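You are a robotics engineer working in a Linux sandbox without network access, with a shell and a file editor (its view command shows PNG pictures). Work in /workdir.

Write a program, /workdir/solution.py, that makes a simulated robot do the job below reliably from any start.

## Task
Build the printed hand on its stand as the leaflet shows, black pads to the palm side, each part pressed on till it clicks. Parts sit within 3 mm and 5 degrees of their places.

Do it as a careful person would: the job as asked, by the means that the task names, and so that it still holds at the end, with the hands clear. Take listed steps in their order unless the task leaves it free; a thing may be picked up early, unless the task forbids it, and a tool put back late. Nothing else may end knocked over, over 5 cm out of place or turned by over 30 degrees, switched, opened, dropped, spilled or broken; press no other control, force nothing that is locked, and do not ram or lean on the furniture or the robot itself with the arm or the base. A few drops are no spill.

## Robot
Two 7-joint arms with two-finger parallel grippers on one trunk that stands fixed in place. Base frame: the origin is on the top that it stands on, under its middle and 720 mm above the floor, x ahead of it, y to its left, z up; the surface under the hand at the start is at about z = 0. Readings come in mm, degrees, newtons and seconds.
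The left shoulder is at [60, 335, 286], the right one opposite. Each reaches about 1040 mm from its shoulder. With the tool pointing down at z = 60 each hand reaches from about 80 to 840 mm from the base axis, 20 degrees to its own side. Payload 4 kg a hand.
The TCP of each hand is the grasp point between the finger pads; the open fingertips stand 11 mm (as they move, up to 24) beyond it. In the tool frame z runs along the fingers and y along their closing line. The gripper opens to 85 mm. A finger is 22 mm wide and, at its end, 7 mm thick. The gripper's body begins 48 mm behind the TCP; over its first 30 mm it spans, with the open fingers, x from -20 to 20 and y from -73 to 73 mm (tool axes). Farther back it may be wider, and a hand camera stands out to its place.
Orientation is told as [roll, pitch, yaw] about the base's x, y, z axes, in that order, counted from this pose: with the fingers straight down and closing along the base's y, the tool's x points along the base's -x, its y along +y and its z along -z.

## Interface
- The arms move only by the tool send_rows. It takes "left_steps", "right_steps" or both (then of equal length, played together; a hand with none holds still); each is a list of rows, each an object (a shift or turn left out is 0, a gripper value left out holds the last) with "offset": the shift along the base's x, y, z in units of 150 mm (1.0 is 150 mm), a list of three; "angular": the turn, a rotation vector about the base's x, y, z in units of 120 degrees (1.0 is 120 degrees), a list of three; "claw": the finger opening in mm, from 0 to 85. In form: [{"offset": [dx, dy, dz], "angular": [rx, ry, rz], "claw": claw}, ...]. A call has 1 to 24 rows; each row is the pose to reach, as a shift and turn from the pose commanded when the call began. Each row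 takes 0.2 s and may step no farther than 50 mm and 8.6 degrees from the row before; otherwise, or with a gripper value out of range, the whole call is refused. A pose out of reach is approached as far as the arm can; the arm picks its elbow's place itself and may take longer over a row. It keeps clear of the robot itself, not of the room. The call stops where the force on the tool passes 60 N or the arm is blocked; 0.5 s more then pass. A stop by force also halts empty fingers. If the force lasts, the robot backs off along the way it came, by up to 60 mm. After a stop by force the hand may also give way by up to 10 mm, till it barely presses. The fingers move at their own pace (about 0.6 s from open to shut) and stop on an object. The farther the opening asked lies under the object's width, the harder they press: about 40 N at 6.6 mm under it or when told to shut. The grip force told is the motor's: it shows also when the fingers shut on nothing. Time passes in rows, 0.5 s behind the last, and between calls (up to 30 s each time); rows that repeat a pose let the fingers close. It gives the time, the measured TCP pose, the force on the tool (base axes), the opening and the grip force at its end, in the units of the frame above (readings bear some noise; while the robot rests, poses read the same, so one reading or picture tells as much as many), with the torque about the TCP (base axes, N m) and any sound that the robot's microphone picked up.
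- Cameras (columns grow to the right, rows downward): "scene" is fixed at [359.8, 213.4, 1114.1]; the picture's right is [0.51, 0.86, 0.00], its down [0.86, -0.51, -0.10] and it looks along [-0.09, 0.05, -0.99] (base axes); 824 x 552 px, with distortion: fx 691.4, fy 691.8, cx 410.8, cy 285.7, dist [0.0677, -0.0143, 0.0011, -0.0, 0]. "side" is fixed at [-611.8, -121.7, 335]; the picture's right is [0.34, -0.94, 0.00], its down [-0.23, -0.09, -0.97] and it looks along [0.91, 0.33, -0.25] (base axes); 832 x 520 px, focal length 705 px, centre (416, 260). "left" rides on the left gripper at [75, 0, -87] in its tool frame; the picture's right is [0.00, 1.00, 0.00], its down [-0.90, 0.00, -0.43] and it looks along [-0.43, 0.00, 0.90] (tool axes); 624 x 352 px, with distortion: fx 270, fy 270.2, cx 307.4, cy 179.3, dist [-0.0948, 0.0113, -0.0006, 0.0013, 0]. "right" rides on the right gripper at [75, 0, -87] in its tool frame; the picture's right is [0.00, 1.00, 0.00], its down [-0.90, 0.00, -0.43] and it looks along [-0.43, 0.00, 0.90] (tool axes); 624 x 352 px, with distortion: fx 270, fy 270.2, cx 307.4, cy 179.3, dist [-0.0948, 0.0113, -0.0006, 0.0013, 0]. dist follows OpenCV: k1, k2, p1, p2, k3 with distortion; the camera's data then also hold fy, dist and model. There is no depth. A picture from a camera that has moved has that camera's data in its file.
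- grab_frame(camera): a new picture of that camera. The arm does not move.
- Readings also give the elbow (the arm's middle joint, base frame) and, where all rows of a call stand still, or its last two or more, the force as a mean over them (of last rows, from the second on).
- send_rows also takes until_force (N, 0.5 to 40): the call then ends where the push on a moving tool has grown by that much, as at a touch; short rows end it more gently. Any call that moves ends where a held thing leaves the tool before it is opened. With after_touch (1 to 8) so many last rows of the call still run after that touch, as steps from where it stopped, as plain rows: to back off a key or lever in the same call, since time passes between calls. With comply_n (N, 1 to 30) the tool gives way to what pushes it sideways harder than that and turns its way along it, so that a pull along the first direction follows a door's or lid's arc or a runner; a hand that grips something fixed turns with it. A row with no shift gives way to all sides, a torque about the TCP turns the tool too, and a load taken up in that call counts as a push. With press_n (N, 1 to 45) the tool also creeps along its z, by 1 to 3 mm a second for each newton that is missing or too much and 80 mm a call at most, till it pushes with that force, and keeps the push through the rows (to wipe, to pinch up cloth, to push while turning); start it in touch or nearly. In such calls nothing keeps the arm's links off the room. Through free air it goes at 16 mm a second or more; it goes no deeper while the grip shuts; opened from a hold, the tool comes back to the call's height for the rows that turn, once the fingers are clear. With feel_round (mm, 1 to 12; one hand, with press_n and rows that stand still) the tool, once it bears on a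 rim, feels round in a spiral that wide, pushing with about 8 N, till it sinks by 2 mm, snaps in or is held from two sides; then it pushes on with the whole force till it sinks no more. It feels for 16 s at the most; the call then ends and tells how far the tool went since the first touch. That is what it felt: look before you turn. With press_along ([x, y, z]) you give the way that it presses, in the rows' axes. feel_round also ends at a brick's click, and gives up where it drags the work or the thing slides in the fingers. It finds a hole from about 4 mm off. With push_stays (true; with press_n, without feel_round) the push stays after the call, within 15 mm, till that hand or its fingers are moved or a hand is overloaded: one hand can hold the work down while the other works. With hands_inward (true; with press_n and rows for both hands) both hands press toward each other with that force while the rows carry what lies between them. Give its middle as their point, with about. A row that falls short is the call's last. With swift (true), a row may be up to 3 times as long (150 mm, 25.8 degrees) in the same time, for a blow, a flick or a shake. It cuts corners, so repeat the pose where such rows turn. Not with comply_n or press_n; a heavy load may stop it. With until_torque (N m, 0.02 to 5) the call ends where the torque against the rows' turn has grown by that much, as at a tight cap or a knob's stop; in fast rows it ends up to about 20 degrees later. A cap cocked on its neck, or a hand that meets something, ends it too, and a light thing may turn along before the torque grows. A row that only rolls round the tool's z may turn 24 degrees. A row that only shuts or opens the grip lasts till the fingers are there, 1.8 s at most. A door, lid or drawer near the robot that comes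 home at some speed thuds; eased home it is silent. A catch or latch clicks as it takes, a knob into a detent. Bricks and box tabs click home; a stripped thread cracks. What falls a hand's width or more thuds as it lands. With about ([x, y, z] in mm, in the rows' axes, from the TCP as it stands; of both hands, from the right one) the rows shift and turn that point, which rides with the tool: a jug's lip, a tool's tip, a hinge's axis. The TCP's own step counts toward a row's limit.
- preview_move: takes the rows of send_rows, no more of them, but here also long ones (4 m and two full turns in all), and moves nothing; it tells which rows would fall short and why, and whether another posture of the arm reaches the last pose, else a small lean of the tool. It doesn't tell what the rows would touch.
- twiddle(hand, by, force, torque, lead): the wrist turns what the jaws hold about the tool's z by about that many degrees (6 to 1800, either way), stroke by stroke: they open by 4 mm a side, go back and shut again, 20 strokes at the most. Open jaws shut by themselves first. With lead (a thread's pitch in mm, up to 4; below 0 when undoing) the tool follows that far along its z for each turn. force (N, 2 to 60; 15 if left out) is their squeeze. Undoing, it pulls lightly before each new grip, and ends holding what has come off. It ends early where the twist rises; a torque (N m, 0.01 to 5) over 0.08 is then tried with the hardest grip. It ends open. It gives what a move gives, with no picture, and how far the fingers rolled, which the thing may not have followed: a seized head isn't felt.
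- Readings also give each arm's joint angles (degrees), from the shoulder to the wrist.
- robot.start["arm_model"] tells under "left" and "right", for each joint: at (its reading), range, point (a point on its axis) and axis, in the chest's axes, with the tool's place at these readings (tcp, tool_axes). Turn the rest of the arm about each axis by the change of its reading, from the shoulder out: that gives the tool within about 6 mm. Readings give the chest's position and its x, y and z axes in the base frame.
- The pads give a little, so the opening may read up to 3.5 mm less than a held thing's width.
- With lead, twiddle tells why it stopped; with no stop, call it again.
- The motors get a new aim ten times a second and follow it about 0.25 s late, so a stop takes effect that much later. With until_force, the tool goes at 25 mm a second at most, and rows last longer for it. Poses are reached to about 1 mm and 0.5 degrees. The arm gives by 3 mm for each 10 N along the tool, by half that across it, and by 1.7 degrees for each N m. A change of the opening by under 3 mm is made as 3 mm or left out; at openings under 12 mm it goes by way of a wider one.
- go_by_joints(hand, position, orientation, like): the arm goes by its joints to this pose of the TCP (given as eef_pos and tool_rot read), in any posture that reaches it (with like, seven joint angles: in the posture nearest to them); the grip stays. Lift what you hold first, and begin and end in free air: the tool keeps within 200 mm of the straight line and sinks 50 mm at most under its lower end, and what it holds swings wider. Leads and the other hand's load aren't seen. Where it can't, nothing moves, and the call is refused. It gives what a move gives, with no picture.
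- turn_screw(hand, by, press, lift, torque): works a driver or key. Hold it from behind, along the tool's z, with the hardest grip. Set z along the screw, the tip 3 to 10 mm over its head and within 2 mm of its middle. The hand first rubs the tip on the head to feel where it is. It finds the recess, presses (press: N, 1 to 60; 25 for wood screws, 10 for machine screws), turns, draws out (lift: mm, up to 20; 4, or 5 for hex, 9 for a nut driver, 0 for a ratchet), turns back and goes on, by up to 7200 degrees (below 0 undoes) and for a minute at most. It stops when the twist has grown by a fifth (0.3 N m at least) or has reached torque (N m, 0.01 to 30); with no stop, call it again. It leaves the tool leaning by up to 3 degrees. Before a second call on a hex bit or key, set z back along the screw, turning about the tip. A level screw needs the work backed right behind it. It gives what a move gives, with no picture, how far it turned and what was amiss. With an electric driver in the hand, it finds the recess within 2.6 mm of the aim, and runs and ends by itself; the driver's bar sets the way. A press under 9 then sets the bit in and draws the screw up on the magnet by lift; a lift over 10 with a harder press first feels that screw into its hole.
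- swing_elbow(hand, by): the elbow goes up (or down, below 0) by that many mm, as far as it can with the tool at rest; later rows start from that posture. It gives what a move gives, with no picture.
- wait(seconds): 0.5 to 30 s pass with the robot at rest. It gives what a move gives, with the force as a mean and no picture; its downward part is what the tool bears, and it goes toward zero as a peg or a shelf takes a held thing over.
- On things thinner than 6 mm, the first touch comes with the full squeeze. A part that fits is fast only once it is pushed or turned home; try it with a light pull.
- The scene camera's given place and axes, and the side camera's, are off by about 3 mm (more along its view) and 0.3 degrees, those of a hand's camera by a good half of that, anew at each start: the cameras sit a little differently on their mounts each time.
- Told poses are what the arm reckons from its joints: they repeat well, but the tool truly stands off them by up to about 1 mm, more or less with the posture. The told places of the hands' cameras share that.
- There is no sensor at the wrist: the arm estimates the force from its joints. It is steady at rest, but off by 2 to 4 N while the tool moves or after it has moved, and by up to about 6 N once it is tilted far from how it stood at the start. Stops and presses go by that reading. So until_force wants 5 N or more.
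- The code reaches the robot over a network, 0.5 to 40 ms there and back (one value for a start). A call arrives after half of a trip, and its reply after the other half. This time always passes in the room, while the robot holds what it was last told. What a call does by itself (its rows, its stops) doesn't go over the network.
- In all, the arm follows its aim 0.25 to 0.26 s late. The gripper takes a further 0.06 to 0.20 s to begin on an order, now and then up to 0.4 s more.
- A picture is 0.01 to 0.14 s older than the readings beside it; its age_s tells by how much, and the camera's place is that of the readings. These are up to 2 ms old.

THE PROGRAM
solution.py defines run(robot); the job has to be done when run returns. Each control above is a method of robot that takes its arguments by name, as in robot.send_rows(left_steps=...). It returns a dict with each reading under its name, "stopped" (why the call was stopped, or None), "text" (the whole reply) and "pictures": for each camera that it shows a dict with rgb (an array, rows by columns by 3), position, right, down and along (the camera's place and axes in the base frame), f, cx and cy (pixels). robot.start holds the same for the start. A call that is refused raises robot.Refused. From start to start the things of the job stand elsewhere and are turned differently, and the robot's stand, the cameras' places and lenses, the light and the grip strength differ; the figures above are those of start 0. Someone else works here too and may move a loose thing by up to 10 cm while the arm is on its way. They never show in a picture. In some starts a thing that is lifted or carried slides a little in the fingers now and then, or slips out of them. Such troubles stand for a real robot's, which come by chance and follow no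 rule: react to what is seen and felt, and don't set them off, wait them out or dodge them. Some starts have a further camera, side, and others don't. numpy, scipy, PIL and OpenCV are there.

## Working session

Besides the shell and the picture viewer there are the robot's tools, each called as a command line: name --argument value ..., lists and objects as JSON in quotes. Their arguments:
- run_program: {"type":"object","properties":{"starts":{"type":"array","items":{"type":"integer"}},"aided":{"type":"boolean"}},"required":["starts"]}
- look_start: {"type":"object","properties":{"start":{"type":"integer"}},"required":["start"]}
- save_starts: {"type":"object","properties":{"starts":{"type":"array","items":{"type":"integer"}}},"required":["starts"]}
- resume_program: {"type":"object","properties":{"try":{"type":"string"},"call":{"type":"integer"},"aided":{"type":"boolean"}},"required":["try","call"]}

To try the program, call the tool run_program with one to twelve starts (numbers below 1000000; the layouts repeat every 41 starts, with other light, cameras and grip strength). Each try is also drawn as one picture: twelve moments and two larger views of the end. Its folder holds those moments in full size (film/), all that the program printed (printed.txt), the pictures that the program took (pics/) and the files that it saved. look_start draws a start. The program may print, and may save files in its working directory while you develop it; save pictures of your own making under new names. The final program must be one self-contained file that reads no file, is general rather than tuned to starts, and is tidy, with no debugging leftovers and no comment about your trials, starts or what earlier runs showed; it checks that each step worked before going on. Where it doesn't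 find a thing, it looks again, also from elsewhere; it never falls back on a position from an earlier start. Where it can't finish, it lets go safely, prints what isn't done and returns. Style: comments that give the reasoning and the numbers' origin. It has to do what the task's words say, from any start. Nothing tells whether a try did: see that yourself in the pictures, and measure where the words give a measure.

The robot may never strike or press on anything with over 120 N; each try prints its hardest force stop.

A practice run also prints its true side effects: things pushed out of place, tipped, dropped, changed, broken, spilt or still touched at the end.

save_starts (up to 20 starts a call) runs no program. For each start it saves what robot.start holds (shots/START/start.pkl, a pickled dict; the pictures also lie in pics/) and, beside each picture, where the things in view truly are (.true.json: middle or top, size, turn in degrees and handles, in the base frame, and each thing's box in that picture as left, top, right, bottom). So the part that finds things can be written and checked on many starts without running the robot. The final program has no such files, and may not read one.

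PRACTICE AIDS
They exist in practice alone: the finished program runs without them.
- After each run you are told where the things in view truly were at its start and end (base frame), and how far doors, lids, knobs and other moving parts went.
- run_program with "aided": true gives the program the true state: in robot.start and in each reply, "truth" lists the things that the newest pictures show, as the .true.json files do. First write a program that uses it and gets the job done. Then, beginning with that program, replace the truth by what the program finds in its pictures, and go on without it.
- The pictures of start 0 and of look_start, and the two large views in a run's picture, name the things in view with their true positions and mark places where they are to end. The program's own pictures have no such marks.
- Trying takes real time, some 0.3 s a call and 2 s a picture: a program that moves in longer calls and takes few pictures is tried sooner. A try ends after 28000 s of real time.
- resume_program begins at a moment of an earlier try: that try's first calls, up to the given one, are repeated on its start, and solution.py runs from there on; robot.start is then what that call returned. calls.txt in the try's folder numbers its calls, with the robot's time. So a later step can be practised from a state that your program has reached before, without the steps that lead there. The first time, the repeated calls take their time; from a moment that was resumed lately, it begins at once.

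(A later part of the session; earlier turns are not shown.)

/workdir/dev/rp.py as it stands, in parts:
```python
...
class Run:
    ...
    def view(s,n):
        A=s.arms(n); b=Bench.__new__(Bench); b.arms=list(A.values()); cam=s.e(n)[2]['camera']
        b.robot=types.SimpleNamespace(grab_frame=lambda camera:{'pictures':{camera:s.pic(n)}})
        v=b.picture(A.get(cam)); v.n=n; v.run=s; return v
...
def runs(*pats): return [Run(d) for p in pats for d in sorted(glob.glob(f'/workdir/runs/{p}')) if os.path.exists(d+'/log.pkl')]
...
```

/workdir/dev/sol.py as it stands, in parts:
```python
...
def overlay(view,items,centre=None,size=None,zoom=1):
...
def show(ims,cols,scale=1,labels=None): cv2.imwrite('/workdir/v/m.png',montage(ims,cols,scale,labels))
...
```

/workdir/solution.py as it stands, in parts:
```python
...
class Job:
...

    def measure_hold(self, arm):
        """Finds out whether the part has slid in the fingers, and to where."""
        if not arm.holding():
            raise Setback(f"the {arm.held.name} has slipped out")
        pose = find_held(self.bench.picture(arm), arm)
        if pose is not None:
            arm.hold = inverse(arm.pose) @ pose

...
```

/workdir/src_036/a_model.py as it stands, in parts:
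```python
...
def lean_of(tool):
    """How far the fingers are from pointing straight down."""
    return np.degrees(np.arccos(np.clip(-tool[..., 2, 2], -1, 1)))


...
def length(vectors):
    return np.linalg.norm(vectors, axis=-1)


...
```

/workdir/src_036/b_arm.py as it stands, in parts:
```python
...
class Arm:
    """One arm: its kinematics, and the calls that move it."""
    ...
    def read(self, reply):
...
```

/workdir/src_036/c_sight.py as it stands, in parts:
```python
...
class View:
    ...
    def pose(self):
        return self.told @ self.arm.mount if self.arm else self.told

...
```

run_program --starts '[41000,41003,41022,41026,41012,41017,41029,41036]' --aided true

```text
start 41000: the program ran to its end; ended at 1660 s after 622 calls; force stops 0; side effects: none; picture: runs/036_start41000/film.png
truly, at the start (base frame, mm): white palm middle [518.0, 511.0, 47.0], turned -157.0 degrees; long yellow link middle [209.0, -182.0, 21.0], turned -134.0 degrees; long green link middle [430.0, 159.0, 25.0], turned 125.0 degrees; long blue link middle [251.0, 248.0, 26.0], turned 81.0 degrees; long orange link middle [187.0, -37.0, 24.0], turned 19.0 degrees; red thumb link middle [437.0, 356.0, 22.0], turned 140.0 degrees; short yellow link middle [371.0, 452.0, 16.0], turned -134.0 degrees; short green link middle [123.0, 75.0, 18.0], turned -20.0 degrees; short blue link middle [291.0, 88.0, 19.0], turned 54.0 degrees; short orange link middle [223.0, -8.0, 18.0], turned 95.0 degrees; red thumb tip middle [194.0, 79.0, 15.0], turned 107.0 degrees; yellow fingertip middle [-30.0, -108.0, 12.0], turned 102.0 degrees; green fingertip middle [371.0, 367.0, 13.0], turned 154.0 degrees; blue fingertip middle [498.0, 251.0, 13.0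], turned 42.0 degrees; orange fingertip middle [191.0, 166.0, 13.0], turned 18.0 degrees; leaflet middle [552.0, 79.0, 133.0], turned -139.0 degrees
truly, at the end (base frame, mm): white palm middle [285.0, 190.0, 73.0], turned -135.0 degrees; long yellow link middle [320.0, 225.0, 131.0], turned -136.0 degrees; long green link middle [303.0, 208.0, 135.0], turned -135.0 degrees; long blue link middle [287.0, 192.0, 136.0], turned -136.0 degrees; long orange link middle [270.0, 175.0, 134.0], turned -136.0 degrees; red thumb link middle [250.0, 155.0, 88.0], turned -135.0 degrees; short yellow link middle [320.0, 225.0, 157.0], turned -135.0 degrees; short green link middle [303.0, 208.0, 167.0], turned -134.0 degrees; short blue link middle [287.0, 192.0, 171.0], turned -135.0 degrees; short orange link middle [270.0, 175.0, 166.0], turned -135.0 degrees; red thumb tip middle [250.0, 155.0, 115.0], turned -135.0 degrees; yellow fingertip middle [320.0, 225.0, 174.0], turned -135.0 degrees; green fingertip middle [303.0, 208.0, 188.0], turned -135.0 degrees; blue fingertip middle [287.0, 192.0, 193.0], turned -135.0 degrees; orange fingertip middle [270.0, 175.0, 186.0], turned -135.0 degrees
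Setback: dropped.
Setback: dropped.
Setback: the fingers met something on their way to the palm.
Setback: the fingers met something on their way to the palm.
Setback: the fingers met something on their way to the palm.
Setback: the palm isn't where it was.
The hand is built.
built 15 clock 1659.7 real 2114 cpu 479

start 41003: the program ran to its end; ended at 906 s after 332 calls; force stops 0; side effects: none; picture: runs/036_start41003/film.png
truly, at the start (base frame, mm): white palm middle [192.0, 68.0, 47.0], turned 20.0 degrees; long yellow link middle [174.0, -213.0, 21.0], turned 4.0 degrees; long green link middle [494.0, -30.0, 25.0], turned -34.0 degrees; long blue link middle [243.0, -706.0, 26.0], turned -170.0 degrees; long orange link middle [112.0, -553.0, 24.0], turned 85.0 degrees; red thumb link middle [229.0, -123.0, 22.0], turned -63.0 degrees; short yellow link middle [85.0, -124.0, 16.0], turned 149.0 degrees; short green link middle [324.0, -374.0, 18.0], turned -43.0 degrees; short blue link middle [248.0, -365.0, 19.0], turned 65.0 degrees; short orange link middle [366.0, -429.0, 18.0], turned 180.0 degrees; red thumb tip middle [353.0, -292.0, 15.0], turned 158.0 degrees; yellow fingertip middle [287.0, -416.0, 12.0], turned -124.0 degrees; green fingertip middle [397.0, -38.0, 13.0], turned 2.0 degrees; blue fingertip middle [388.0, -153.0, 13.0], turned -109.0 degrees; orange fingertip middle [413.0, 170.0, 13.0], turned 106.0 degrees; leaflet middle [524.0, -372.0, 133.0], turned -90.0 degrees
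truly, at the end (base frame, mm): white palm middle [381.0, -63.0, 47.0], turned -150.0 degrees; long yellow link middle [174.0, -213.0, 21.0], turned 4.0 degrees; long green link middle [494.0, -30.0, 25.0], turned -34.0 degrees; long blue link middle [243.0, -706.0, 26.0], turned -170.0 degrees; long orange link middle [112.0, -553.0, 24.0], turned 85.0 degrees; red thumb link middle [229.0, -123.0, 22.0], turned -63.0 degrees; short yellow link middle [85.0, -124.0, 16.0], turned 149.0 degrees; short green link middle [324.0, -374.0, 18.0], turned -43.0 degrees; short blue link middle [248.0, -365.0, 19.0], turned 65.0 degrees; short orange link middle [366.0, -429.0, 18.0], turned 180.0 degrees; red thumb tip middle [353.0, -292.0, 15.0], turned 158.0 degrees; yellow fingertip middle [287.0, -416.0, 12.0], turned -124.0 degrees; green fingertip middle [726.0, -75.0, 13.0], turned -45.0 degrees; blue fingertip middle [396.0, -210.0, 9.0], turned 51.0 degrees; orange fingertip middle [413.0, 170.0, 13.0], turned 106.0 degrees
Setback: dropped.
Setback: the fingers met something on their way to the palm.
Setback: the fingers met something on their way to the palm.
Setback: the fingers met something on their way to the palm.
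Setback: the palm isn't where it was.
Setback: dropped.
Stopped: the palm isn't on after 12 tries.
Not pressed on: palm, thumb link, thumb tip, long yellow link, long orange link, long green link, long blue link, short yellow link, short orange link, short green link, short blue link, yellow fingertip, orange fingertip, green fingertip, blue fingertip.
built 0 clock 906.5 real 1372 cpu 293

start 41022: the program ran to its end; ended at 1802 s after 741 calls; force stops 0; side effects: none; picture: runs/036_start41022/film.png
truly, at the start (base frame, mm): white palm middle [97.0, 160.0, 47.0], turned 92.0 degrees; long yellow link middle [265.0, -225.0, 21.0], turned 149.0 degrees; long green link middle [421.0, 263.0, 25.0], turned -104.0 degrees; long blue link middle [258.0, -280.0, 26.0], turned -18.0 degrees; long orange link middle [209.0, -244.0, 24.0], turned 95.0 degrees; red thumb link middle [183.0, 24.0, 22.0], turned -52.0 degrees; short yellow link middle [137.0, -29.0, 16.0], turned 91.0 degrees; short green link middle [38.0, -466.0, 18.0], turned 118.0 degrees; short blue link middle [49.0, -80.0, 19.0], turned 102.0 degrees; short orange link middle [223.0, -358.0, 18.0], turned 130.0 degrees; red thumb tip middle [355.0, -291.0, 15.0], turned 84.0 degrees; yellow fingertip middle [97.0, -452.0, 12.0], turned 41.0 degrees; green fingertip middle [125.0, -161.0, 13.0], turned 120.0 degrees; blue fingertip middle [143.0, 112.0, 13.0], turned 111.0 degrees; orange fingertip middle [48.0, -131.0, 13.0], turned 42.0 degrees; leaflet middle [505.0, -54.0, 133.0], turned -83.0 degrees
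truly, at the end (base frame, mm): white palm middle [217.0, -114.0, 73.0], turned -90.0 degrees; long yellow link middle [217.0, -65.0, 131.0], turned -90.0 degrees; long green link middle [217.0, -88.0, 135.0], turned -90.0 degrees; long blue link middle [217.0, -112.0, 136.0], turned -91.0 degrees; long orange link middle [217.0, -135.0, 134.0], turned -90.0 degrees; red thumb link middle [217.0, -164.0, 88.0], turned -90.0 degrees; short yellow link middle [217.0, -65.0, 157.0], turned -90.0 degrees; short green link middle [217.0, -88.0, 167.0], turned -90.0 degrees; short blue link middle [217.0, -112.0, 171.0], turned -90.0 degrees; short orange link middle [217.0, -135.0, 166.0], turned -90.0 degrees; red thumb tip middle [217.0, -164.0, 115.0], turned -90.0 degrees; yellow fingertip middle [217.0, -65.0, 174.0], turned -90.0 degrees; green fingertip middle [217.0, -88.0, 188.0], turned -90.0 degrees; blue fingertip middle [217.0, -112.0, 193.0], turned -90.0 degrees; orange fingertip middle [217.0, -135.0, 186.0], turned -90.0 degrees
Setback: dropped.
Setback: dropped.
Setback: the palm doesn't go onto its peg.
The hand is built.
built 15 clock 1801.8 real 2219 cpu 403

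start 41026: the program ran to its end; ended at 1795 s after 785 calls; force stops 0; side effects: none; picture: runs/036_start41026/film.png
truly, at the start (base frame, mm): white palm middle [273.0, 470.0, 47.0], turned -55.0 degrees; long yellow link middle [90.0, -196.0, 21.0], turned -116.0 degrees; long green link middle [531.0, 383.0, 25.0], turned -37.0 degrees; long blue link middle [165.0, 81.0, 26.0], turned -34.0 degrees; long orange link middle [128.0, -134.0, 24.0], turned -127.0 degrees; red thumb link middle [353.0, 179.0, 22.0], turned -137.0 degrees; short yellow link middle [218.0, 329.0, 16.0], turned 90.0 degrees; short green link middle [229.0, 32.0, 18.0], turned -75.0 degrees; short blue link middle [13.0, -248.0, 19.0], turned 45.0 degrees; short orange link middle [16.0, -150.0, 18.0], turned -65.0 degrees; red thumb tip middle [-57.0, -123.0, 15.0], turned -155.0 degrees; yellow fingertip middle [-98.0, 16.0, 12.0], turned -149.0 degrees; green fingertip middle [131.0, 241.0, 13.0], turned 42.0 degrees; blue fingertip middle [326.0, 106.0, 13.0], turned -123.0 degrees; orange fingertip middle [155.0, -46.0, 13.0], turned -105.0 degrees; leaflet middle [433.0, -20.0, 133.0], turned -141.0 degrees
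truly, at the end (base frame, mm): white palm middle [214.0, 120.0, 73.0], turned -135.0 degrees; long yellow link middle [249.0, 154.0, 131.0], turned -134.0 degrees; long green link middle [232.0, 138.0, 135.0], turned -135.0 degrees; long blue link middle [216.0, 121.0, 136.0], turned -135.0 degrees; long orange link middle [199.0, 104.0, 134.0], turned -136.0 degrees; red thumb link middle [179.0, 85.0, 88.0], turned -135.0 degrees; short yellow link middle [249.0, 154.0, 157.0], turned -136.0 degrees; short green link middle [232.0, 138.0, 167.0], turned -135.0 degrees; short blue link middle [216.0, 121.0, 171.0], turned -135.0 degrees; short orange link middle [199.0, 104.0, 166.0], turned -136.0 degrees; red thumb tip middle [179.0, 85.0, 115.0], turned -135.0 degrees; yellow fingertip middle [249.0, 154.0, 174.0], turned -135.0 degrees; green fingertip middle [232.0, 138.0, 188.0], turned -135.0 degrees; blue fingertip middle [216.0, 121.0, 193.0], turned -135.0 degrees; orange fingertip middle [199.0, 104.0, 186.0], turned -135.0 degrees; leaflet middle [433.0, -20.0, 133.0], turned -141.0 degrees
Setback: dropped.
Setback: stopped (left hand): the held thing left the tool; the commanded pose is now the measured one.
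Setback: dropped.
Setback: stopped in row 4 (left hand): the held thing left the tool; the commanded pose is now the measured one.
The hand is built.
built 15 clock 1795.3 real 2181 cpu 384

start 41012: the program ran to its end; ended at 687 s after 250 calls; force stops 0; side effects: none; picture: runs/036_start41012/film.png
truly, at the start (base frame, mm): white palm middle [323.0, 492.0, 47.0], turned -22.0 degrees; long yellow link middle [186.0, 71.0, 21.0], turned -176.0 degrees; long green link middle [241.0, 176.0, 25.0], turned 4.0 degrees; long blue link middle [280.0, -197.0, 26.0], turned 71.0 degrees; long orange link middle [221.0, -366.0, 24.0], turned 29.0 degrees; red thumb link middle [336.0, 151.0, 22.0], turned 144.0 degrees; short yellow link middle [184.0, -90.0, 16.0], turned -134.0 degrees; short green link middle [287.0, -137.0, 18.0], turned -142.0 degrees; short blue link middle [327.0, -215.0, 19.0], turned -127.0 degrees; short orange link middle [165.0, -229.0, 18.0], turned 173.0 degrees; red thumb tip middle [395.0, -307.0, 15.0], turned -32.0 degrees; yellow fingertip middle [188.0, -10.0, 12.0], turned -149.0 degrees; green fingertip middle [298.0, 282.0, 13.0], turned -20.0 degrees; blue fingertip middle [290.0, 358.0, 13.0], turned 53.0 degrees; orange fingertip middle [89.0, 28.0, 13.0], turned -143.0 degrees; leaflet middle [536.0, 5.0, 133.0], turned -89.0 degrees
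truly, at the end (base frame, mm): white palm middle [389.0, 313.0, 56.0], turned -150.0 degrees; long yellow link middle [186.0, 71.0, 21.0], turned -176.0 degrees; long green link middle [230.0, 178.0, 25.0], turned -8.0 degrees; long blue link middle [280.0, -197.0, 26.0], turned 71.0 degrees; long orange link middle [221.0, -366.0, 24.0], turned 29.0 degrees; red thumb link middle [295.0, 128.0, 9.0], turned -8.0 degrees; short yellow link middle [184.0, -90.0, 16.0], turned -134.0 degrees; short green link middle [287.0, -137.0, 18.0], turned -142.0 degrees; short blue link middle [327.0, -215.0, 19.0], turned -127.0 degrees; short orange link middle [165.0, -229.0, 18.0], turned 173.0 degrees; red thumb tip middle [395.0, -307.0, 15.0], turned -32.0 degrees; yellow fingertip middle [188.0, -10.0, 12.0], turned -149.0 degrees; green fingertip middle [298.0, 282.0, 13.0], turned -20.0 degrees; blue fingertip middle [290.0, 351.0, 13.0], turned 57.0 degrees; orange fingertip middle [89.0, 28.0, 13.0], turned -143.0 degrees
Setback: dropped.
Setback: the palm isn't where it was.
Setback: the palm isn't where it was.
Setback: stopped in row 4 (left hand): the held thing left the tool; the commanded pose is now the measured one.
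Setback: dropped.
Setback: the fingers met something on their way to the palm.
Setback: the palm isn't where it was.
Setback: the fingers met something on their way to the palm.
Setback: the fingers didn't close squarely on the palm.
Stopped: the palm isn't on after 12 tries.
Not pressed on: palm, thumb link, thumb tip, long yellow link, long orange link, long green link, long blue link, short yellow link, short orange link, short green link, short blue link, yellow fingertip, orange fingertip, green fingertip, blue fingertip.
built 0 clock 687.3 real 1180 cpu 283

start 41017: the program ran to its end; ended at 1228 s after 582 calls; force stops 0; side effects: none; picture: runs/036_start41017/film.png
truly, at the start (base frame, mm): white palm middle [505.0, 367.0, 47.0], turned 20.0 degrees; long yellow link middle [381.0, 175.0, 21.0], turned 136.0 degrees; long green link middle [348.0, 323.0, 25.0], turned 87.0 degrees; long blue link middle [51.0, 102.0, 26.0], turned -42.0 degrees; long orange link middle [265.0, 20.0, 24.0], turned -12.0 degrees; red thumb link middle [404.0, 312.0, 22.0], turned -27.0 degrees; short yellow link middle [596.0, 498.0, 16.0], turned 74.0 degrees; short green link middle [361.0, 85.0, 18.0], turned -133.0 degrees; short blue link middle [164.0, 265.0, 19.0], turned -89.0 degrees; short orange link middle [326.0, 109.0, 18.0], turned -4.0 degrees; red thumb tip middle [72.0, -58.0, 15.0], turned 47.0 degrees; yellow fingertip middle [121.0, -23.0, 12.0], turned -139.0 degrees; green fingertip middle [391.0, 229.0, 13.0], turned 59.0 degrees; blue fingertip middle [237.0, 274.0, 13.0], turned -37.0 degrees; orange fingertip middle [304.0, 354.0, 13.0], turned 65.0 degrees; leaflet middle [503.0, -9.0, 133.0], turned -127.0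 degrees
truly, at the end (base frame, mm): white palm middle [285.0, 190.0, 73.0], turned -135.0 degrees; long yellow link middle [320.0, 225.0, 131.0], turned -136.0 degrees; long green link middle [303.0, 208.0, 135.0], turned -135.0 degrees; long blue link middle [287.0, 192.0, 136.0], turned -136.0 degrees; long orange link middle [270.0, 175.0, 134.0], turned -135.0 degrees; red thumb link middle [250.0, 155.0, 88.0], turned -135.0 degrees; short yellow link middle [320.0, 225.0, 157.0], turned -135.0 degrees; short green link middle [303.0, 208.0, 167.0], turned -136.0 degrees; short blue link middle [287.0, 192.0, 171.0], turned -135.0 degrees; short orange link middle [270.0, 175.0, 166.0], turned -135.0 degrees; red thumb tip middle [250.0, 155.0, 115.0], turned -136.0 degrees; yellow fingertip middle [320.0, 225.0, 174.0], turned -135.0 degrees; green fingertip middle [303.0, 208.0, 188.0], turned -135.0 degrees; blue fingertip middle [287.0, 192.0, 193.0], turned -135.0 degrees; orange fingertip middle [270.0, 175.0, 186.0], turned -135.0 degrees; leaflet middle [503.0, -9.0, 133.0], turned -127.0 degrees
Setback: dropped.
Setback: dropped.
The hand is built.
built 15 clock 1228.4 real 1643 cpu 182

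start 41029: the program ran to its end; ended at 1967 s after 865 calls; force stops 0; side effects: none; picture: runs/036_start41029/film.png
truly, at the start (base frame, mm): white palm middle [296.0, 324.0, 47.0], turned 75.0 degrees; long yellow link middle [187.0, -53.0, 21.0], turned -108.0 degrees; long green link middle [1.0, 269.0, 25.0], turned 22.0 degrees; long blue link middle [237.0, -56.0, 26.0], turned -51.0 degrees; long orange link middle [305.0, 54.0, 24.0], turned -105.0 degrees; red thumb link middle [173.0, 297.0, 22.0], turned 144.0 degrees; short yellow link middle [86.0, 64.0, 16.0], turned -141.0 degrees; short green link middle [241.0, 233.0, 18.0], turned 10.0 degrees; short blue link middle [257.0, -354.0, 19.0], turned -81.0 degrees; short orange link middle [257.0, -153.0, 18.0], turned 44.0 degrees; red thumb tip middle [196.0, -159.0, 15.0], turned -163.0 degrees; yellow fingertip middle [14.0, -194.0, 12.0], turned 39.0 degrees; green fingertip middle [351.0, 177.0, 13.0], turned -30.0 degrees; blue fingertip middle [181.0, 379.0, 13.0], turned 78.0 degrees; orange fingertip middle [293.0, 431.0, 13.0], turned 4.0 degrees; leaflet middle [485.0, 87.0, 133.0], turned -89.0 degrees
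truly, at the end (base frame, mm): white palm middle [217.0, 86.0, 73.0], turned -90.0 degrees; long yellow link middle [217.0, 135.0, 131.0], turned -91.0 degrees; long green link middle [217.0, 112.0, 135.0], turned -90.0 degrees; long blue link middle [217.0, 88.0, 136.0], turned -90.0 degrees; long orange link middle [217.0, 65.0, 134.0], turned -90.0 degrees; red thumb link middle [217.0, 36.0, 88.0], turned -90.0 degrees; short yellow link middle [217.0, 135.0, 157.0], turned -90.0 degrees; short green link middle [217.0, 112.0, 167.0], turned -89.0 degrees; short blue link middle [217.0, 88.0, 171.0], turned -90.0 degrees; short orange link middle [217.0, 65.0, 166.0], turned -89.0 degrees; red thumb tip middle [217.0, 36.0, 115.0], turned -91.0 degrees; yellow fingertip middle [217.0, 135.0, 174.0], turned -90.0 degrees; green fingertip middle [217.0, 112.0, 188.0], turned -90.0 degrees; blue fingertip middle [217.0, 88.0, 193.0], turned -90.0 degrees; orange fingertip middle [217.0, 65.0, 186.0], turned -90.0 degrees
Setback: dropped.
Setback: the fingers met something on their way to the palm.
Setback: the fingers met something on their way to the palm.
Setback: dropped.
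Setback: the long orange link isn't where it was.
The hand is built.
built 15 clock 1966.9 real 2280 cpu 386

start 41036: the program ran to its end; ended at 1275 s after 588 calls; force stops 0; side effects: none; picture: runs/036_start41036/film.png
truly, at the start (base frame, mm): white palm middle [478.0, 433.0, 47.0], turned -101.0 degrees; long yellow link middle [106.0, -95.0, 21.0], turned -128.0 degrees; long green link middle [171.0, 218.0, 25.0], turned 33.0 degrees; long blue link middle [186.0, -15.0, 26.0], turned 126.0 degrees; long orange link middle [180.0, 139.0, 24.0], turned 39.0 degrees; red thumb link middle [532.0, 349.0, 22.0], turned 5.0 degrees; short yellow link middle [319.0, 98.0, 16.0], turned 167.0 degrees; short green link middle [255.0, 329.0, 18.0], turned 96.0 degrees; short blue link middle [337.0, 365.0, 19.0], turned 153.0 degrees; short orange link middle [112.0, -32.0, 18.0], turned -51.0 degrees; red thumb tip middle [-8.0, 182.0, 15.0], turned 178.0 degrees; yellow fingertip middle [252.0, 6.0, 12.0], turned -120.0 degrees; green fingertip middle [246.0, 63.0, 13.0], turned 55.0 degrees; blue fingertip middle [401.0, 191.0, 13.0], turned -96.0 degrees; orange fingertip middle [225.0, 272.0, 13.0], turned 85.0 degrees; leaflet middle [489.0, 6.0, 133.0], turned -129.0 degrees
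truly, at the end (base frame, mm): white palm middle [285.0, 190.0, 73.0], turned -135.0 degrees; long yellow link middle [320.0, 225.0, 131.0], turned -135.0 degrees; long green link middle [303.0, 208.0, 135.0], turned -136.0 degrees; long blue link middle [287.0, 192.0, 136.0], turned -135.0 degrees; long orange link middle [270.0, 175.0, 134.0], turned -135.0 degrees; red thumb link middle [250.0, 155.0, 88.0], turned -135.0 degrees; short yellow link middle [320.0, 225.0, 157.0], turned -135.0 degrees; short green link middle [303.0, 208.0, 167.0], turned -136.0 degrees; short blue link middle [287.0, 192.0, 171.0], turned -135.0 degrees; short orange link middle [270.0, 175.0, 166.0], turned -135.0 degrees; red thumb tip middle [250.0, 155.0, 115.0], turned -135.0 degrees; yellow fingertip middle [320.0, 225.0, 174.0], turned -135.0 degrees; green fingertip middle [303.0, 208.0, 188.0], turned -136.0 degrees; blue fingertip middle [452.0, 129.0, 13.0], turned -39.0 degrees; orange fingertip middle [270.0, 175.0, 186.0], turned -135.0 degrees; leaflet middle [489.0, 6.0, 133.0], turned -129.0 degrees
Setback: dropped.
Setback: dropped.
Setback: the fingers met something on their way to the palm.
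Setback: the blue fingertip can't be gripped where it is.
Setback: the blue fingertip can't be gripped where it is.
Setback: the blue fingertip can't be gripped where it is.
Setback: the blue fingertip can't be gripped where it is.
Setback: the blue fingertip can't be gripped where it is.
Setback: the blue fingertip can't be gripped where it is.
Setback: the blue fingertip can't be gripped where it is.
Setback: the blue fingertip can't be gripped where it is.
Setback: the blue fingertip can't be gripped where it is.
Setback: the blue fingertip can't be gripped where it is.
Setback: the blue fingertip can't be gripped where it is.
Setback: the blue fingertip can't be gripped where it is.
Stopped: the blue fingertip isn't on after 12 tries.
Not pressed on: blue fingertip.
built 14 clock 1274.5 real 1690 cpu 230
```

```bash
cd /workdir; cp dev/solution_034.py solution.py; rm -rf src_036; cp -r src src_036; for s in 41000 41003 41012; do echo == $s; sed -n '/DROPPED/,/press_on palm/p' runs/036_start$s/out.txt | grep "recheck\|lift\|SETBACK\|measure" | sed 's/the fingers //; s/on their way.*//; s/^\[\([0-9]*\) [0-9]*\]/\1/; s/measure_hold/mh/; s/recheck/rc/; s/  */ /g' | cut -c1-90; done
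```

```text
== 41000
77 SETBACK dropped
87 rc err[-0.5 -0.1 -0. ] yaw0 tilt0/0 0.07
89 rc err[-0.9 -0.1 -0. ] yaw0 tilt0/0 0.09
91 lift True palm left lean0/0 wid26 open42.0 cost5 w25.8
96 SETBACK dropped
125 rc err[ 1. 0.9 -0.3] yaw0 tilt90/90 0.17
127 SETBACK met something 
137 rc err[-0.9 0.5 -0.1] yaw-0 tilt90/90 0.06
139 SETBACK met something 
149 rc err[-0.5 0.5 -0.5] yaw-0 tilt89/90 0.06
151 SETBACK met something 
223 rc err[0.6 0.7 1. ] yaw0 tilt90/90 0.12
225 rc err[0.9 0.7 0.8] yaw0 tilt90/90 0.34
227 lift True palm right lean90/0 wid55 open72.0 cost162 w52.8
230 mh err[0.2 1.3 0.3] yaw0 tilt90/90 0.60 change [ 0.6 -0.8 -0.3] w52.8
244 SETBACK the palm isn't where it was
255 rc err[ 0.5 0.3 -0.5] yaw-0 tilt91/90 0.19
257 rc err[-0. 0.3 0. ] yaw-1 tilt91/90 0.24
260 lift True palm left lean80/47 wid26 open42.0 cost62 w25.5
263 mh err[-1.7 0.1 1.2] yaw-3 tilt64/65 0.30 change [-7.2 0.5 1.8] w25.5
279 rc err[ 0.6 0.4 -0.2] yaw1 tilt66/66 0.30
281 rc err[-0.3 0.5 2. ] yaw1 tilt66/66 0.39
284 lift True palm left lean40/27 wid26 open42.0 cost26 w25.8
287 mh err[ 0.6 0.6 -0.6] yaw-0 tilt0/0 0.06 change [ 1.9 -2.7 -0. ] w25.8
300 rc err[0.5 0.2 0. ] yaw-0 tilt0/0 0.06
302 rc err[0. 0.3 0. ] yaw-0 tilt0/0 0.12
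304 lift True palm left lean0/0 wid26 open42.0 cost9 w25.8
307 mh err[ 0.2 0.1 -0.4] yaw0 tilt0/0 0.31 change [ 0. -0.1 -0.4] w25.8
== 41003
86 SETBACK dropped
104 rc err[-1.3 -2.1 -1.6] yaw0 tilt90/90 0.16
106 SETBACK met something 
115 rc err[ 0.7 0.1 -1.7] yaw1 tilt90/90 0.14
117 SETBACK met something 
132 rc err[-0.2 0.4 -0.8] yaw-0 tilt90/90 0.16
134 SETBACK met something 
143 rc err[ 1.1 -0.7 -0.2] yaw-1 tilt90/90 0.05
145 rc err[ 1.3 -0.7 -0.2] yaw-1 tilt90/90 0.23
147 lift True palm right lean90/0 wid55 open72.0 cost133 w53.2
149 mh err[ 1.8 -1.2 -0. ] yaw-0 tilt90/90 0.66 change [ 1.2 0.4 -0.2] w53.2
164 rc err[-0.1 0.3 -1. ] yaw-0 tilt90/90 0.19
167 SETBACK the palm isn't where it was
171 rc err[ 0.9 0.3 -0.6] yaw0 tilt90/90 0.26
173 rc err[ 1.5 0.4 -1.8] yaw2 tilt90/90 0.38
176 lift True palm left lean80/45 wid26 open42.0 cost68 w26.0
179 mh err[ 5.4 1.2 -2.1] yaw-4 tilt67/64 0.48 change [ 1.6 -1.7 -1. ] w26.0
198 rc err[ 0.3 -0.6 -0.1] yaw1 tilt66/66 0.11
200 rc err[ 0.5 -0.4 -0.7] yaw1 tilt66/66 0.25
202 lift True palm left lean40/26 wid26 open42.0 cost26 w26.0
205 mh err[ 0.2 -0.2 0. ] yaw0 tilt0/1 0.49 change [-0.5 -0.6 0.6] w26.0
219 rc err[ 1.2 -0.6 0. ] yaw-0 tilt0/0 0.08
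221 rc err[ 1.4 -0.6 0. ] yaw-0 tilt0/0 0.07
223 lift True palm left lean0/0 wid26 open42.0 cost8 w26.0
228 SETBACK dropped
268 rc err[1.5 1.1 0.2] yaw0 tilt90/90 0.20
270 rc err[1.3 1.1 0.3] yaw-1 tilt90/90 0.31
273 lift True palm left lean90/1 wid26 open42.0 cost0 w26.0
275 mh err[-0.9 -0.4 -0.9] yaw0 tilt90/90 0.57 change [-3.4 -0.5 0.4] w26.0
294 rc err[-0.9 0.4 -1.3] yaw0 tilt90/90 0.20
296 rc err[-0.5 0.4 -1.1] yaw0 tilt90/90 0.17
299 lift True palm right lean80/45 wid26 open42.0 cost45 w25.6
302 mh err[0.8 0.7 0.6] yaw-1 tilt66/66 0.43 change [-3.1 -0.7 -0.2] w25.6
318 rc err[ 0.6 1.3 -0.2] yaw-0 tilt67/66 0.20
320 rc err[ 0.7 1.1 -0.4] yaw0 tilt67/66 0.19
322 lift True palm left lean40/27 wid26 open42.0 cost27 w26.0
325 mh err[-0.1 0.4 -0.7] yaw0 tilt0/0 0.06 change [ 0.5 -0.3 -0. ] w26.0
== 41012
87 SETBACK dropped
100 rc err[-1.2 -0. -2.4] yaw0 tilt91/90 0.22
103 SETBACK the palm isn't where it was
106 rc err[-0.7 -0. -1.3] yaw-0 tilt91/90 0.20
109 SETBACK the palm isn't where it was
112 rc err[-0.4 -0. -2.1] yaw-0 tilt91/90 0.22
114 rc err[-0.5 -0.1 -2.7] yaw-0 tilt91/90 0.31
116 lift True palm right lean80/44 wid26 open42.0 cost423 w26.0
119 mh err[-0.5 1. 1.2] yaw-2 tilt66/66 0.79 change [ 1.6 1.4 -0.3] w26.0
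132 rc err[0.5 0. 0.1] yaw1 tilt66/66 0.15
134 rc err[0.3 0.2 0.4] yaw1 tilt66/66 0.28
136 lift True palm left lean40/26 wid26 open42.0 cost26 w26.0
139 mh err[ 1. -0.4 -1.1] yaw0 tilt1/1 0.14 change [ 0.6 -1.5 -0.1] w26.0
152 rc err[ 0. -0.6 0. ] yaw-0 tilt0/0 0.06
154 rc err[-0.2 -0.4 0. ] yaw-0 tilt0/0 0.11
156 SETBACK stopped in row 4 (left hand): the held thing left the tool; the commanded pose
168 rc err[ 0.6 -0.2 -0. ] yaw-0 tilt0/0 0.05
170 rc err[ 1. -0.4 -0. ] yaw-0 tilt0/0 0.09
172 lift True palm left lean0/0 wid26 open42.0 cost3 w26.0
177 SETBACK dropped
188 rc err[ 0.2 -0.2 0. ] yaw-1 tilt86/90 0.32
190 SETBACK met something 
202 SETBACK the palm isn't where it was
205 rc err[ 1.7 -0.5 -0.4] yaw-1 tilt88/90 0.19
207 SETBACK met something 
218 rc err[ 0.4 0.3 -0.9] yaw-0 tilt90/90 0.07
220 rc err[0.9 0.3 0. ] yaw-0 tilt90/90 0.10
224 SETBACK didn't close squarely on the palm
235 rc err[ 0.7 0.7 -0.3] yaw-0 tilt91/90 0.14
237 rc err[ 0.8 0.7 -0.2] yaw-0 tilt91/90 0.14
239 lift True palm right lean83/32 wid26 open42.0 cost283 w26.0
242 mh err[-1. 1.4 1.1] yaw0 tilt66/66 0.87 change [-1.6 1.5 0.3] w26.0
```

```bash
cd /workdir/dev; export OMP_NUM_THREADS=1 OPENBLAS_NUM_THREADS=1; cat > t_p6.py <<'E'
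from rp import *
ims=[];labs=[]
for r in runs('036*'):
    for l in open(r.dir+'/out.txt'):
        if 'SETBACK' in l and 'palm' in l:
            n=int(l[1:].split()[0])
            if 'met some' in l:
                e=r.e(n-1); s='left' if 'left_steps' in e[2] else 'right'; a=Arm(r,s); a.read(e[3]); p0=e[5][s][0]; goal=p0[:3,3]+150*np.array(e[2][s+'_steps'][-1]['offset'])
                print(r.name,n,'short %.1f'%length(goal-a.pose[:3,3]),'lean %.0f'%lean_of(a.pose),'camz %.0f'%(a.pose@a.camera)[2,3],'tcpz %.0f'%a.pose[2,3],'open',a.opening,'F',e[3][s+'_wrist_force'],'M',e[3][s+'_ft_torque'])
                v=r.view(n-2)
            elif "isn't where" in l: v=r.view(max(e[0] for e in r.grabs if e[0]<=n))
            else: continue
            ims.append(overlay(v,[])); labs.append(f'{r.name} {n} {l.split("SETBACK")[1][:22]}')
show(ims,4,.6,labs)
E
python t_p6.py; grep -n "def gripper_balls" -A22 ../src/a_model.py
```

```text
036_41000 127 short 13.6 lean 1 camz 134 tcpz 47 open 42.6 F [-0.6, -0.3, 1.2] M [-0.03, 0.02, 0.0]
036_41000 139 short 14.3 lean 0 camz 135 tcpz 48 open 42.6 F [-0.8, 0.5, 0.8] M [-0.06, 0.07, -0.09]
036_41000 151 short 14.0 lean 2 camz 135 tcpz 46 open 42.2 F [-1.8, 0.4, 2.4] M [-0.21, -0.42, 0.06]
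036_41003 106 short 21.3 lean 0 camz 136 tcpz 49 open 41.6 F [2.7, -1.6, 3.0] M [0.2, 0.36, -0.14]
036_41003 117 short 23.1 lean 0 camz 136 tcpz 49 open 42.0 F [1.0, 0.9, 1.2] M [0.05, 0.19, -0.09]
036_41003 134 short 22.1 lean 0 camz 136 tcpz 48 open 42.4 F [0.9, -1.8, 1.2] M [0.18, 0.1, -0.02]
036_41012 190 short 19.5 lean 4 camz 133 tcpz 46 open 42.0 F [0.6, 0.7, 3.3] M [0.0, 0.02, 0.02]
036_41012 207 short 20.0 lean 3 camz 132 tcpz 47 open 42.0 F [0.6, 0.1, 2.7] M [0.09, 0.18, 0.0]
036_41029 217 short 21.8 lean 2 camz 136 tcpz 48 open 42.0 F [-1.8, -2.5, 1.5] M [0.34, -0.32, 0.18]
036_41029 231 short 21.7 lean 1 camz 135 tcpz 48 open 42.4 F [-0.3, -0.9, -0.9] M [0.26, -0.27, 0.05]
036_41036 178 short 21.0 lean 0 camz 135 tcpz 48 open 41.6 F [-1.0, 0.0, 0.9] M [0.2, -0.11, -0.1]
221:def gripper_balls(opening):
222-    """Balls (x, y, z, radius) in the tool frame that fill out the hand, as measured."""
223-    y, tip = opening / 2, finger_reach(opening)
224-    finger = [(x, y + 3.5, tip - 3.5, 3.8) for x in (-7.5, 0, 7.5)]
225-    finger += [(x, y + 6.5, tip - z, 6.5) for x in (-4.5, 4.5) for z in (12, 22, 32)]
226-    finger += [(x, y + 8, tip - 45, 8) for x in (-11, 11)]
227-    finger += [(0, y + 20, tip - 51, 14), (0, 42 + y / 2, tip - 68, 15), (0, 60, tip - 90, 16),
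228-               (0, 8 + y / 2, -48, 19), (0, 20, -72, 22), (63, 28, -152, 23)]
229-    middle = [(0, 0, -z, 40) for z in range(112, 290, 32)]
230-    middle += [(82, 0, -97, 23), (55, 0, -110, 13), (63, 0, -152, 23), (-43, 0, -100, 23)]
231-    return np.array(finger + [(x, -y, z, r) for x, y, z, r in finger] + middle, float)
```

View /workdir/v/m.png

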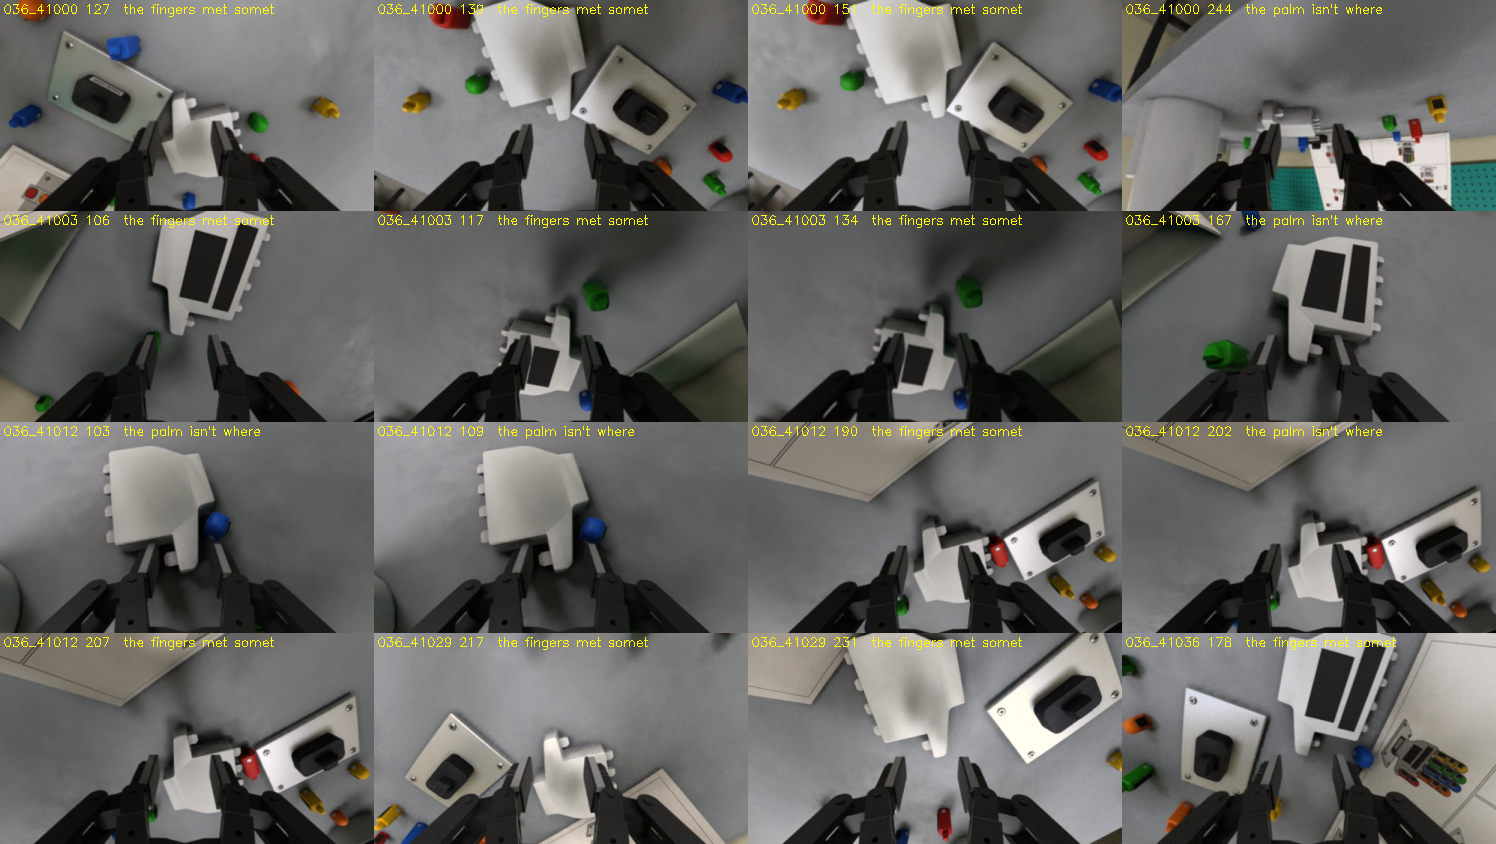

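```bash
cd /workdir && ls && ls dev src && wc -l src/* solution.py && cmp solution.py dev/solution_034.py && echo same
```

```text
dev
pics
runs
shots
solution.py
src
src_015
src_019
src_020
src_022
src_023b
src_027
src_027b
src_028
src_029
src_030
src_031
src_034
src_036
start0
v
dev:
base.py
build.py
cam.py
drop.py
drop2.py
dry.py
ed.py
f.sh
fake.py
head.py
held.py
held2.py
hook.py
lay.py
lie.py
looks.py
mk.sh
mkres.py
montage.py
near.py
p36912.npy
pdata.py
pdrop.py
pfall.py
pm.py
probe.py
probe_eval.py
res.py
resid.py
rp.py
seq.py
slips.py
smoke.py
sol.py
solution_019.py
solution_020.py
solution_022.py
solution_027.py
solution_028.py
solution_029.py
solution_030.py
solution_031.py
solution_034.py
stands.json
stands_rough.json
surv.py
t00.py
t00b.py
t00c.py
t00d.py
t01.py
t06.py
t06b.py
t06c.py
t06d.py
t06e.py
t06f.py
t06g.py
t06h.py
t1.py
t10.py
t11.py
t12.py
t13.py
t14.py
t15.py
t18.py
t2.py
t23.py
t23b.py
t25.py
t3.py
t37.py
t4.py
t5.py
t56.py
t6.py
t7.py
t8.py
t9.py
t_case.py
t_p1.py
t_p2.py
t_p3.py
t_p4.py
t_p5.py
t_p6.py
t_up.py
tid.py
tlead.py
tlead2.py
tlead3.py
tpd.py
tpd2.py
tpe.py
tpe2.py
tpe3.py
tpl.py
tpm.py
tpm2.py
tpm3.py
tpm4.py
tsc.py
tst.py
tsv.py
un.py
why.py

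src:
a_model.py
a_parts.py
b_arm.py
c_sight.py
d_bench.py
e_plan.py
f_job.py
   231 src/a_model.py
   185 src/a_parts.py
   206 src/b_arm.py
   444 src/c_sight.py
   213 src/d_bench.py
   352 src/e_plan.py
   382 src/f_job.py
  1927 solution.py
  3940 total
same
```

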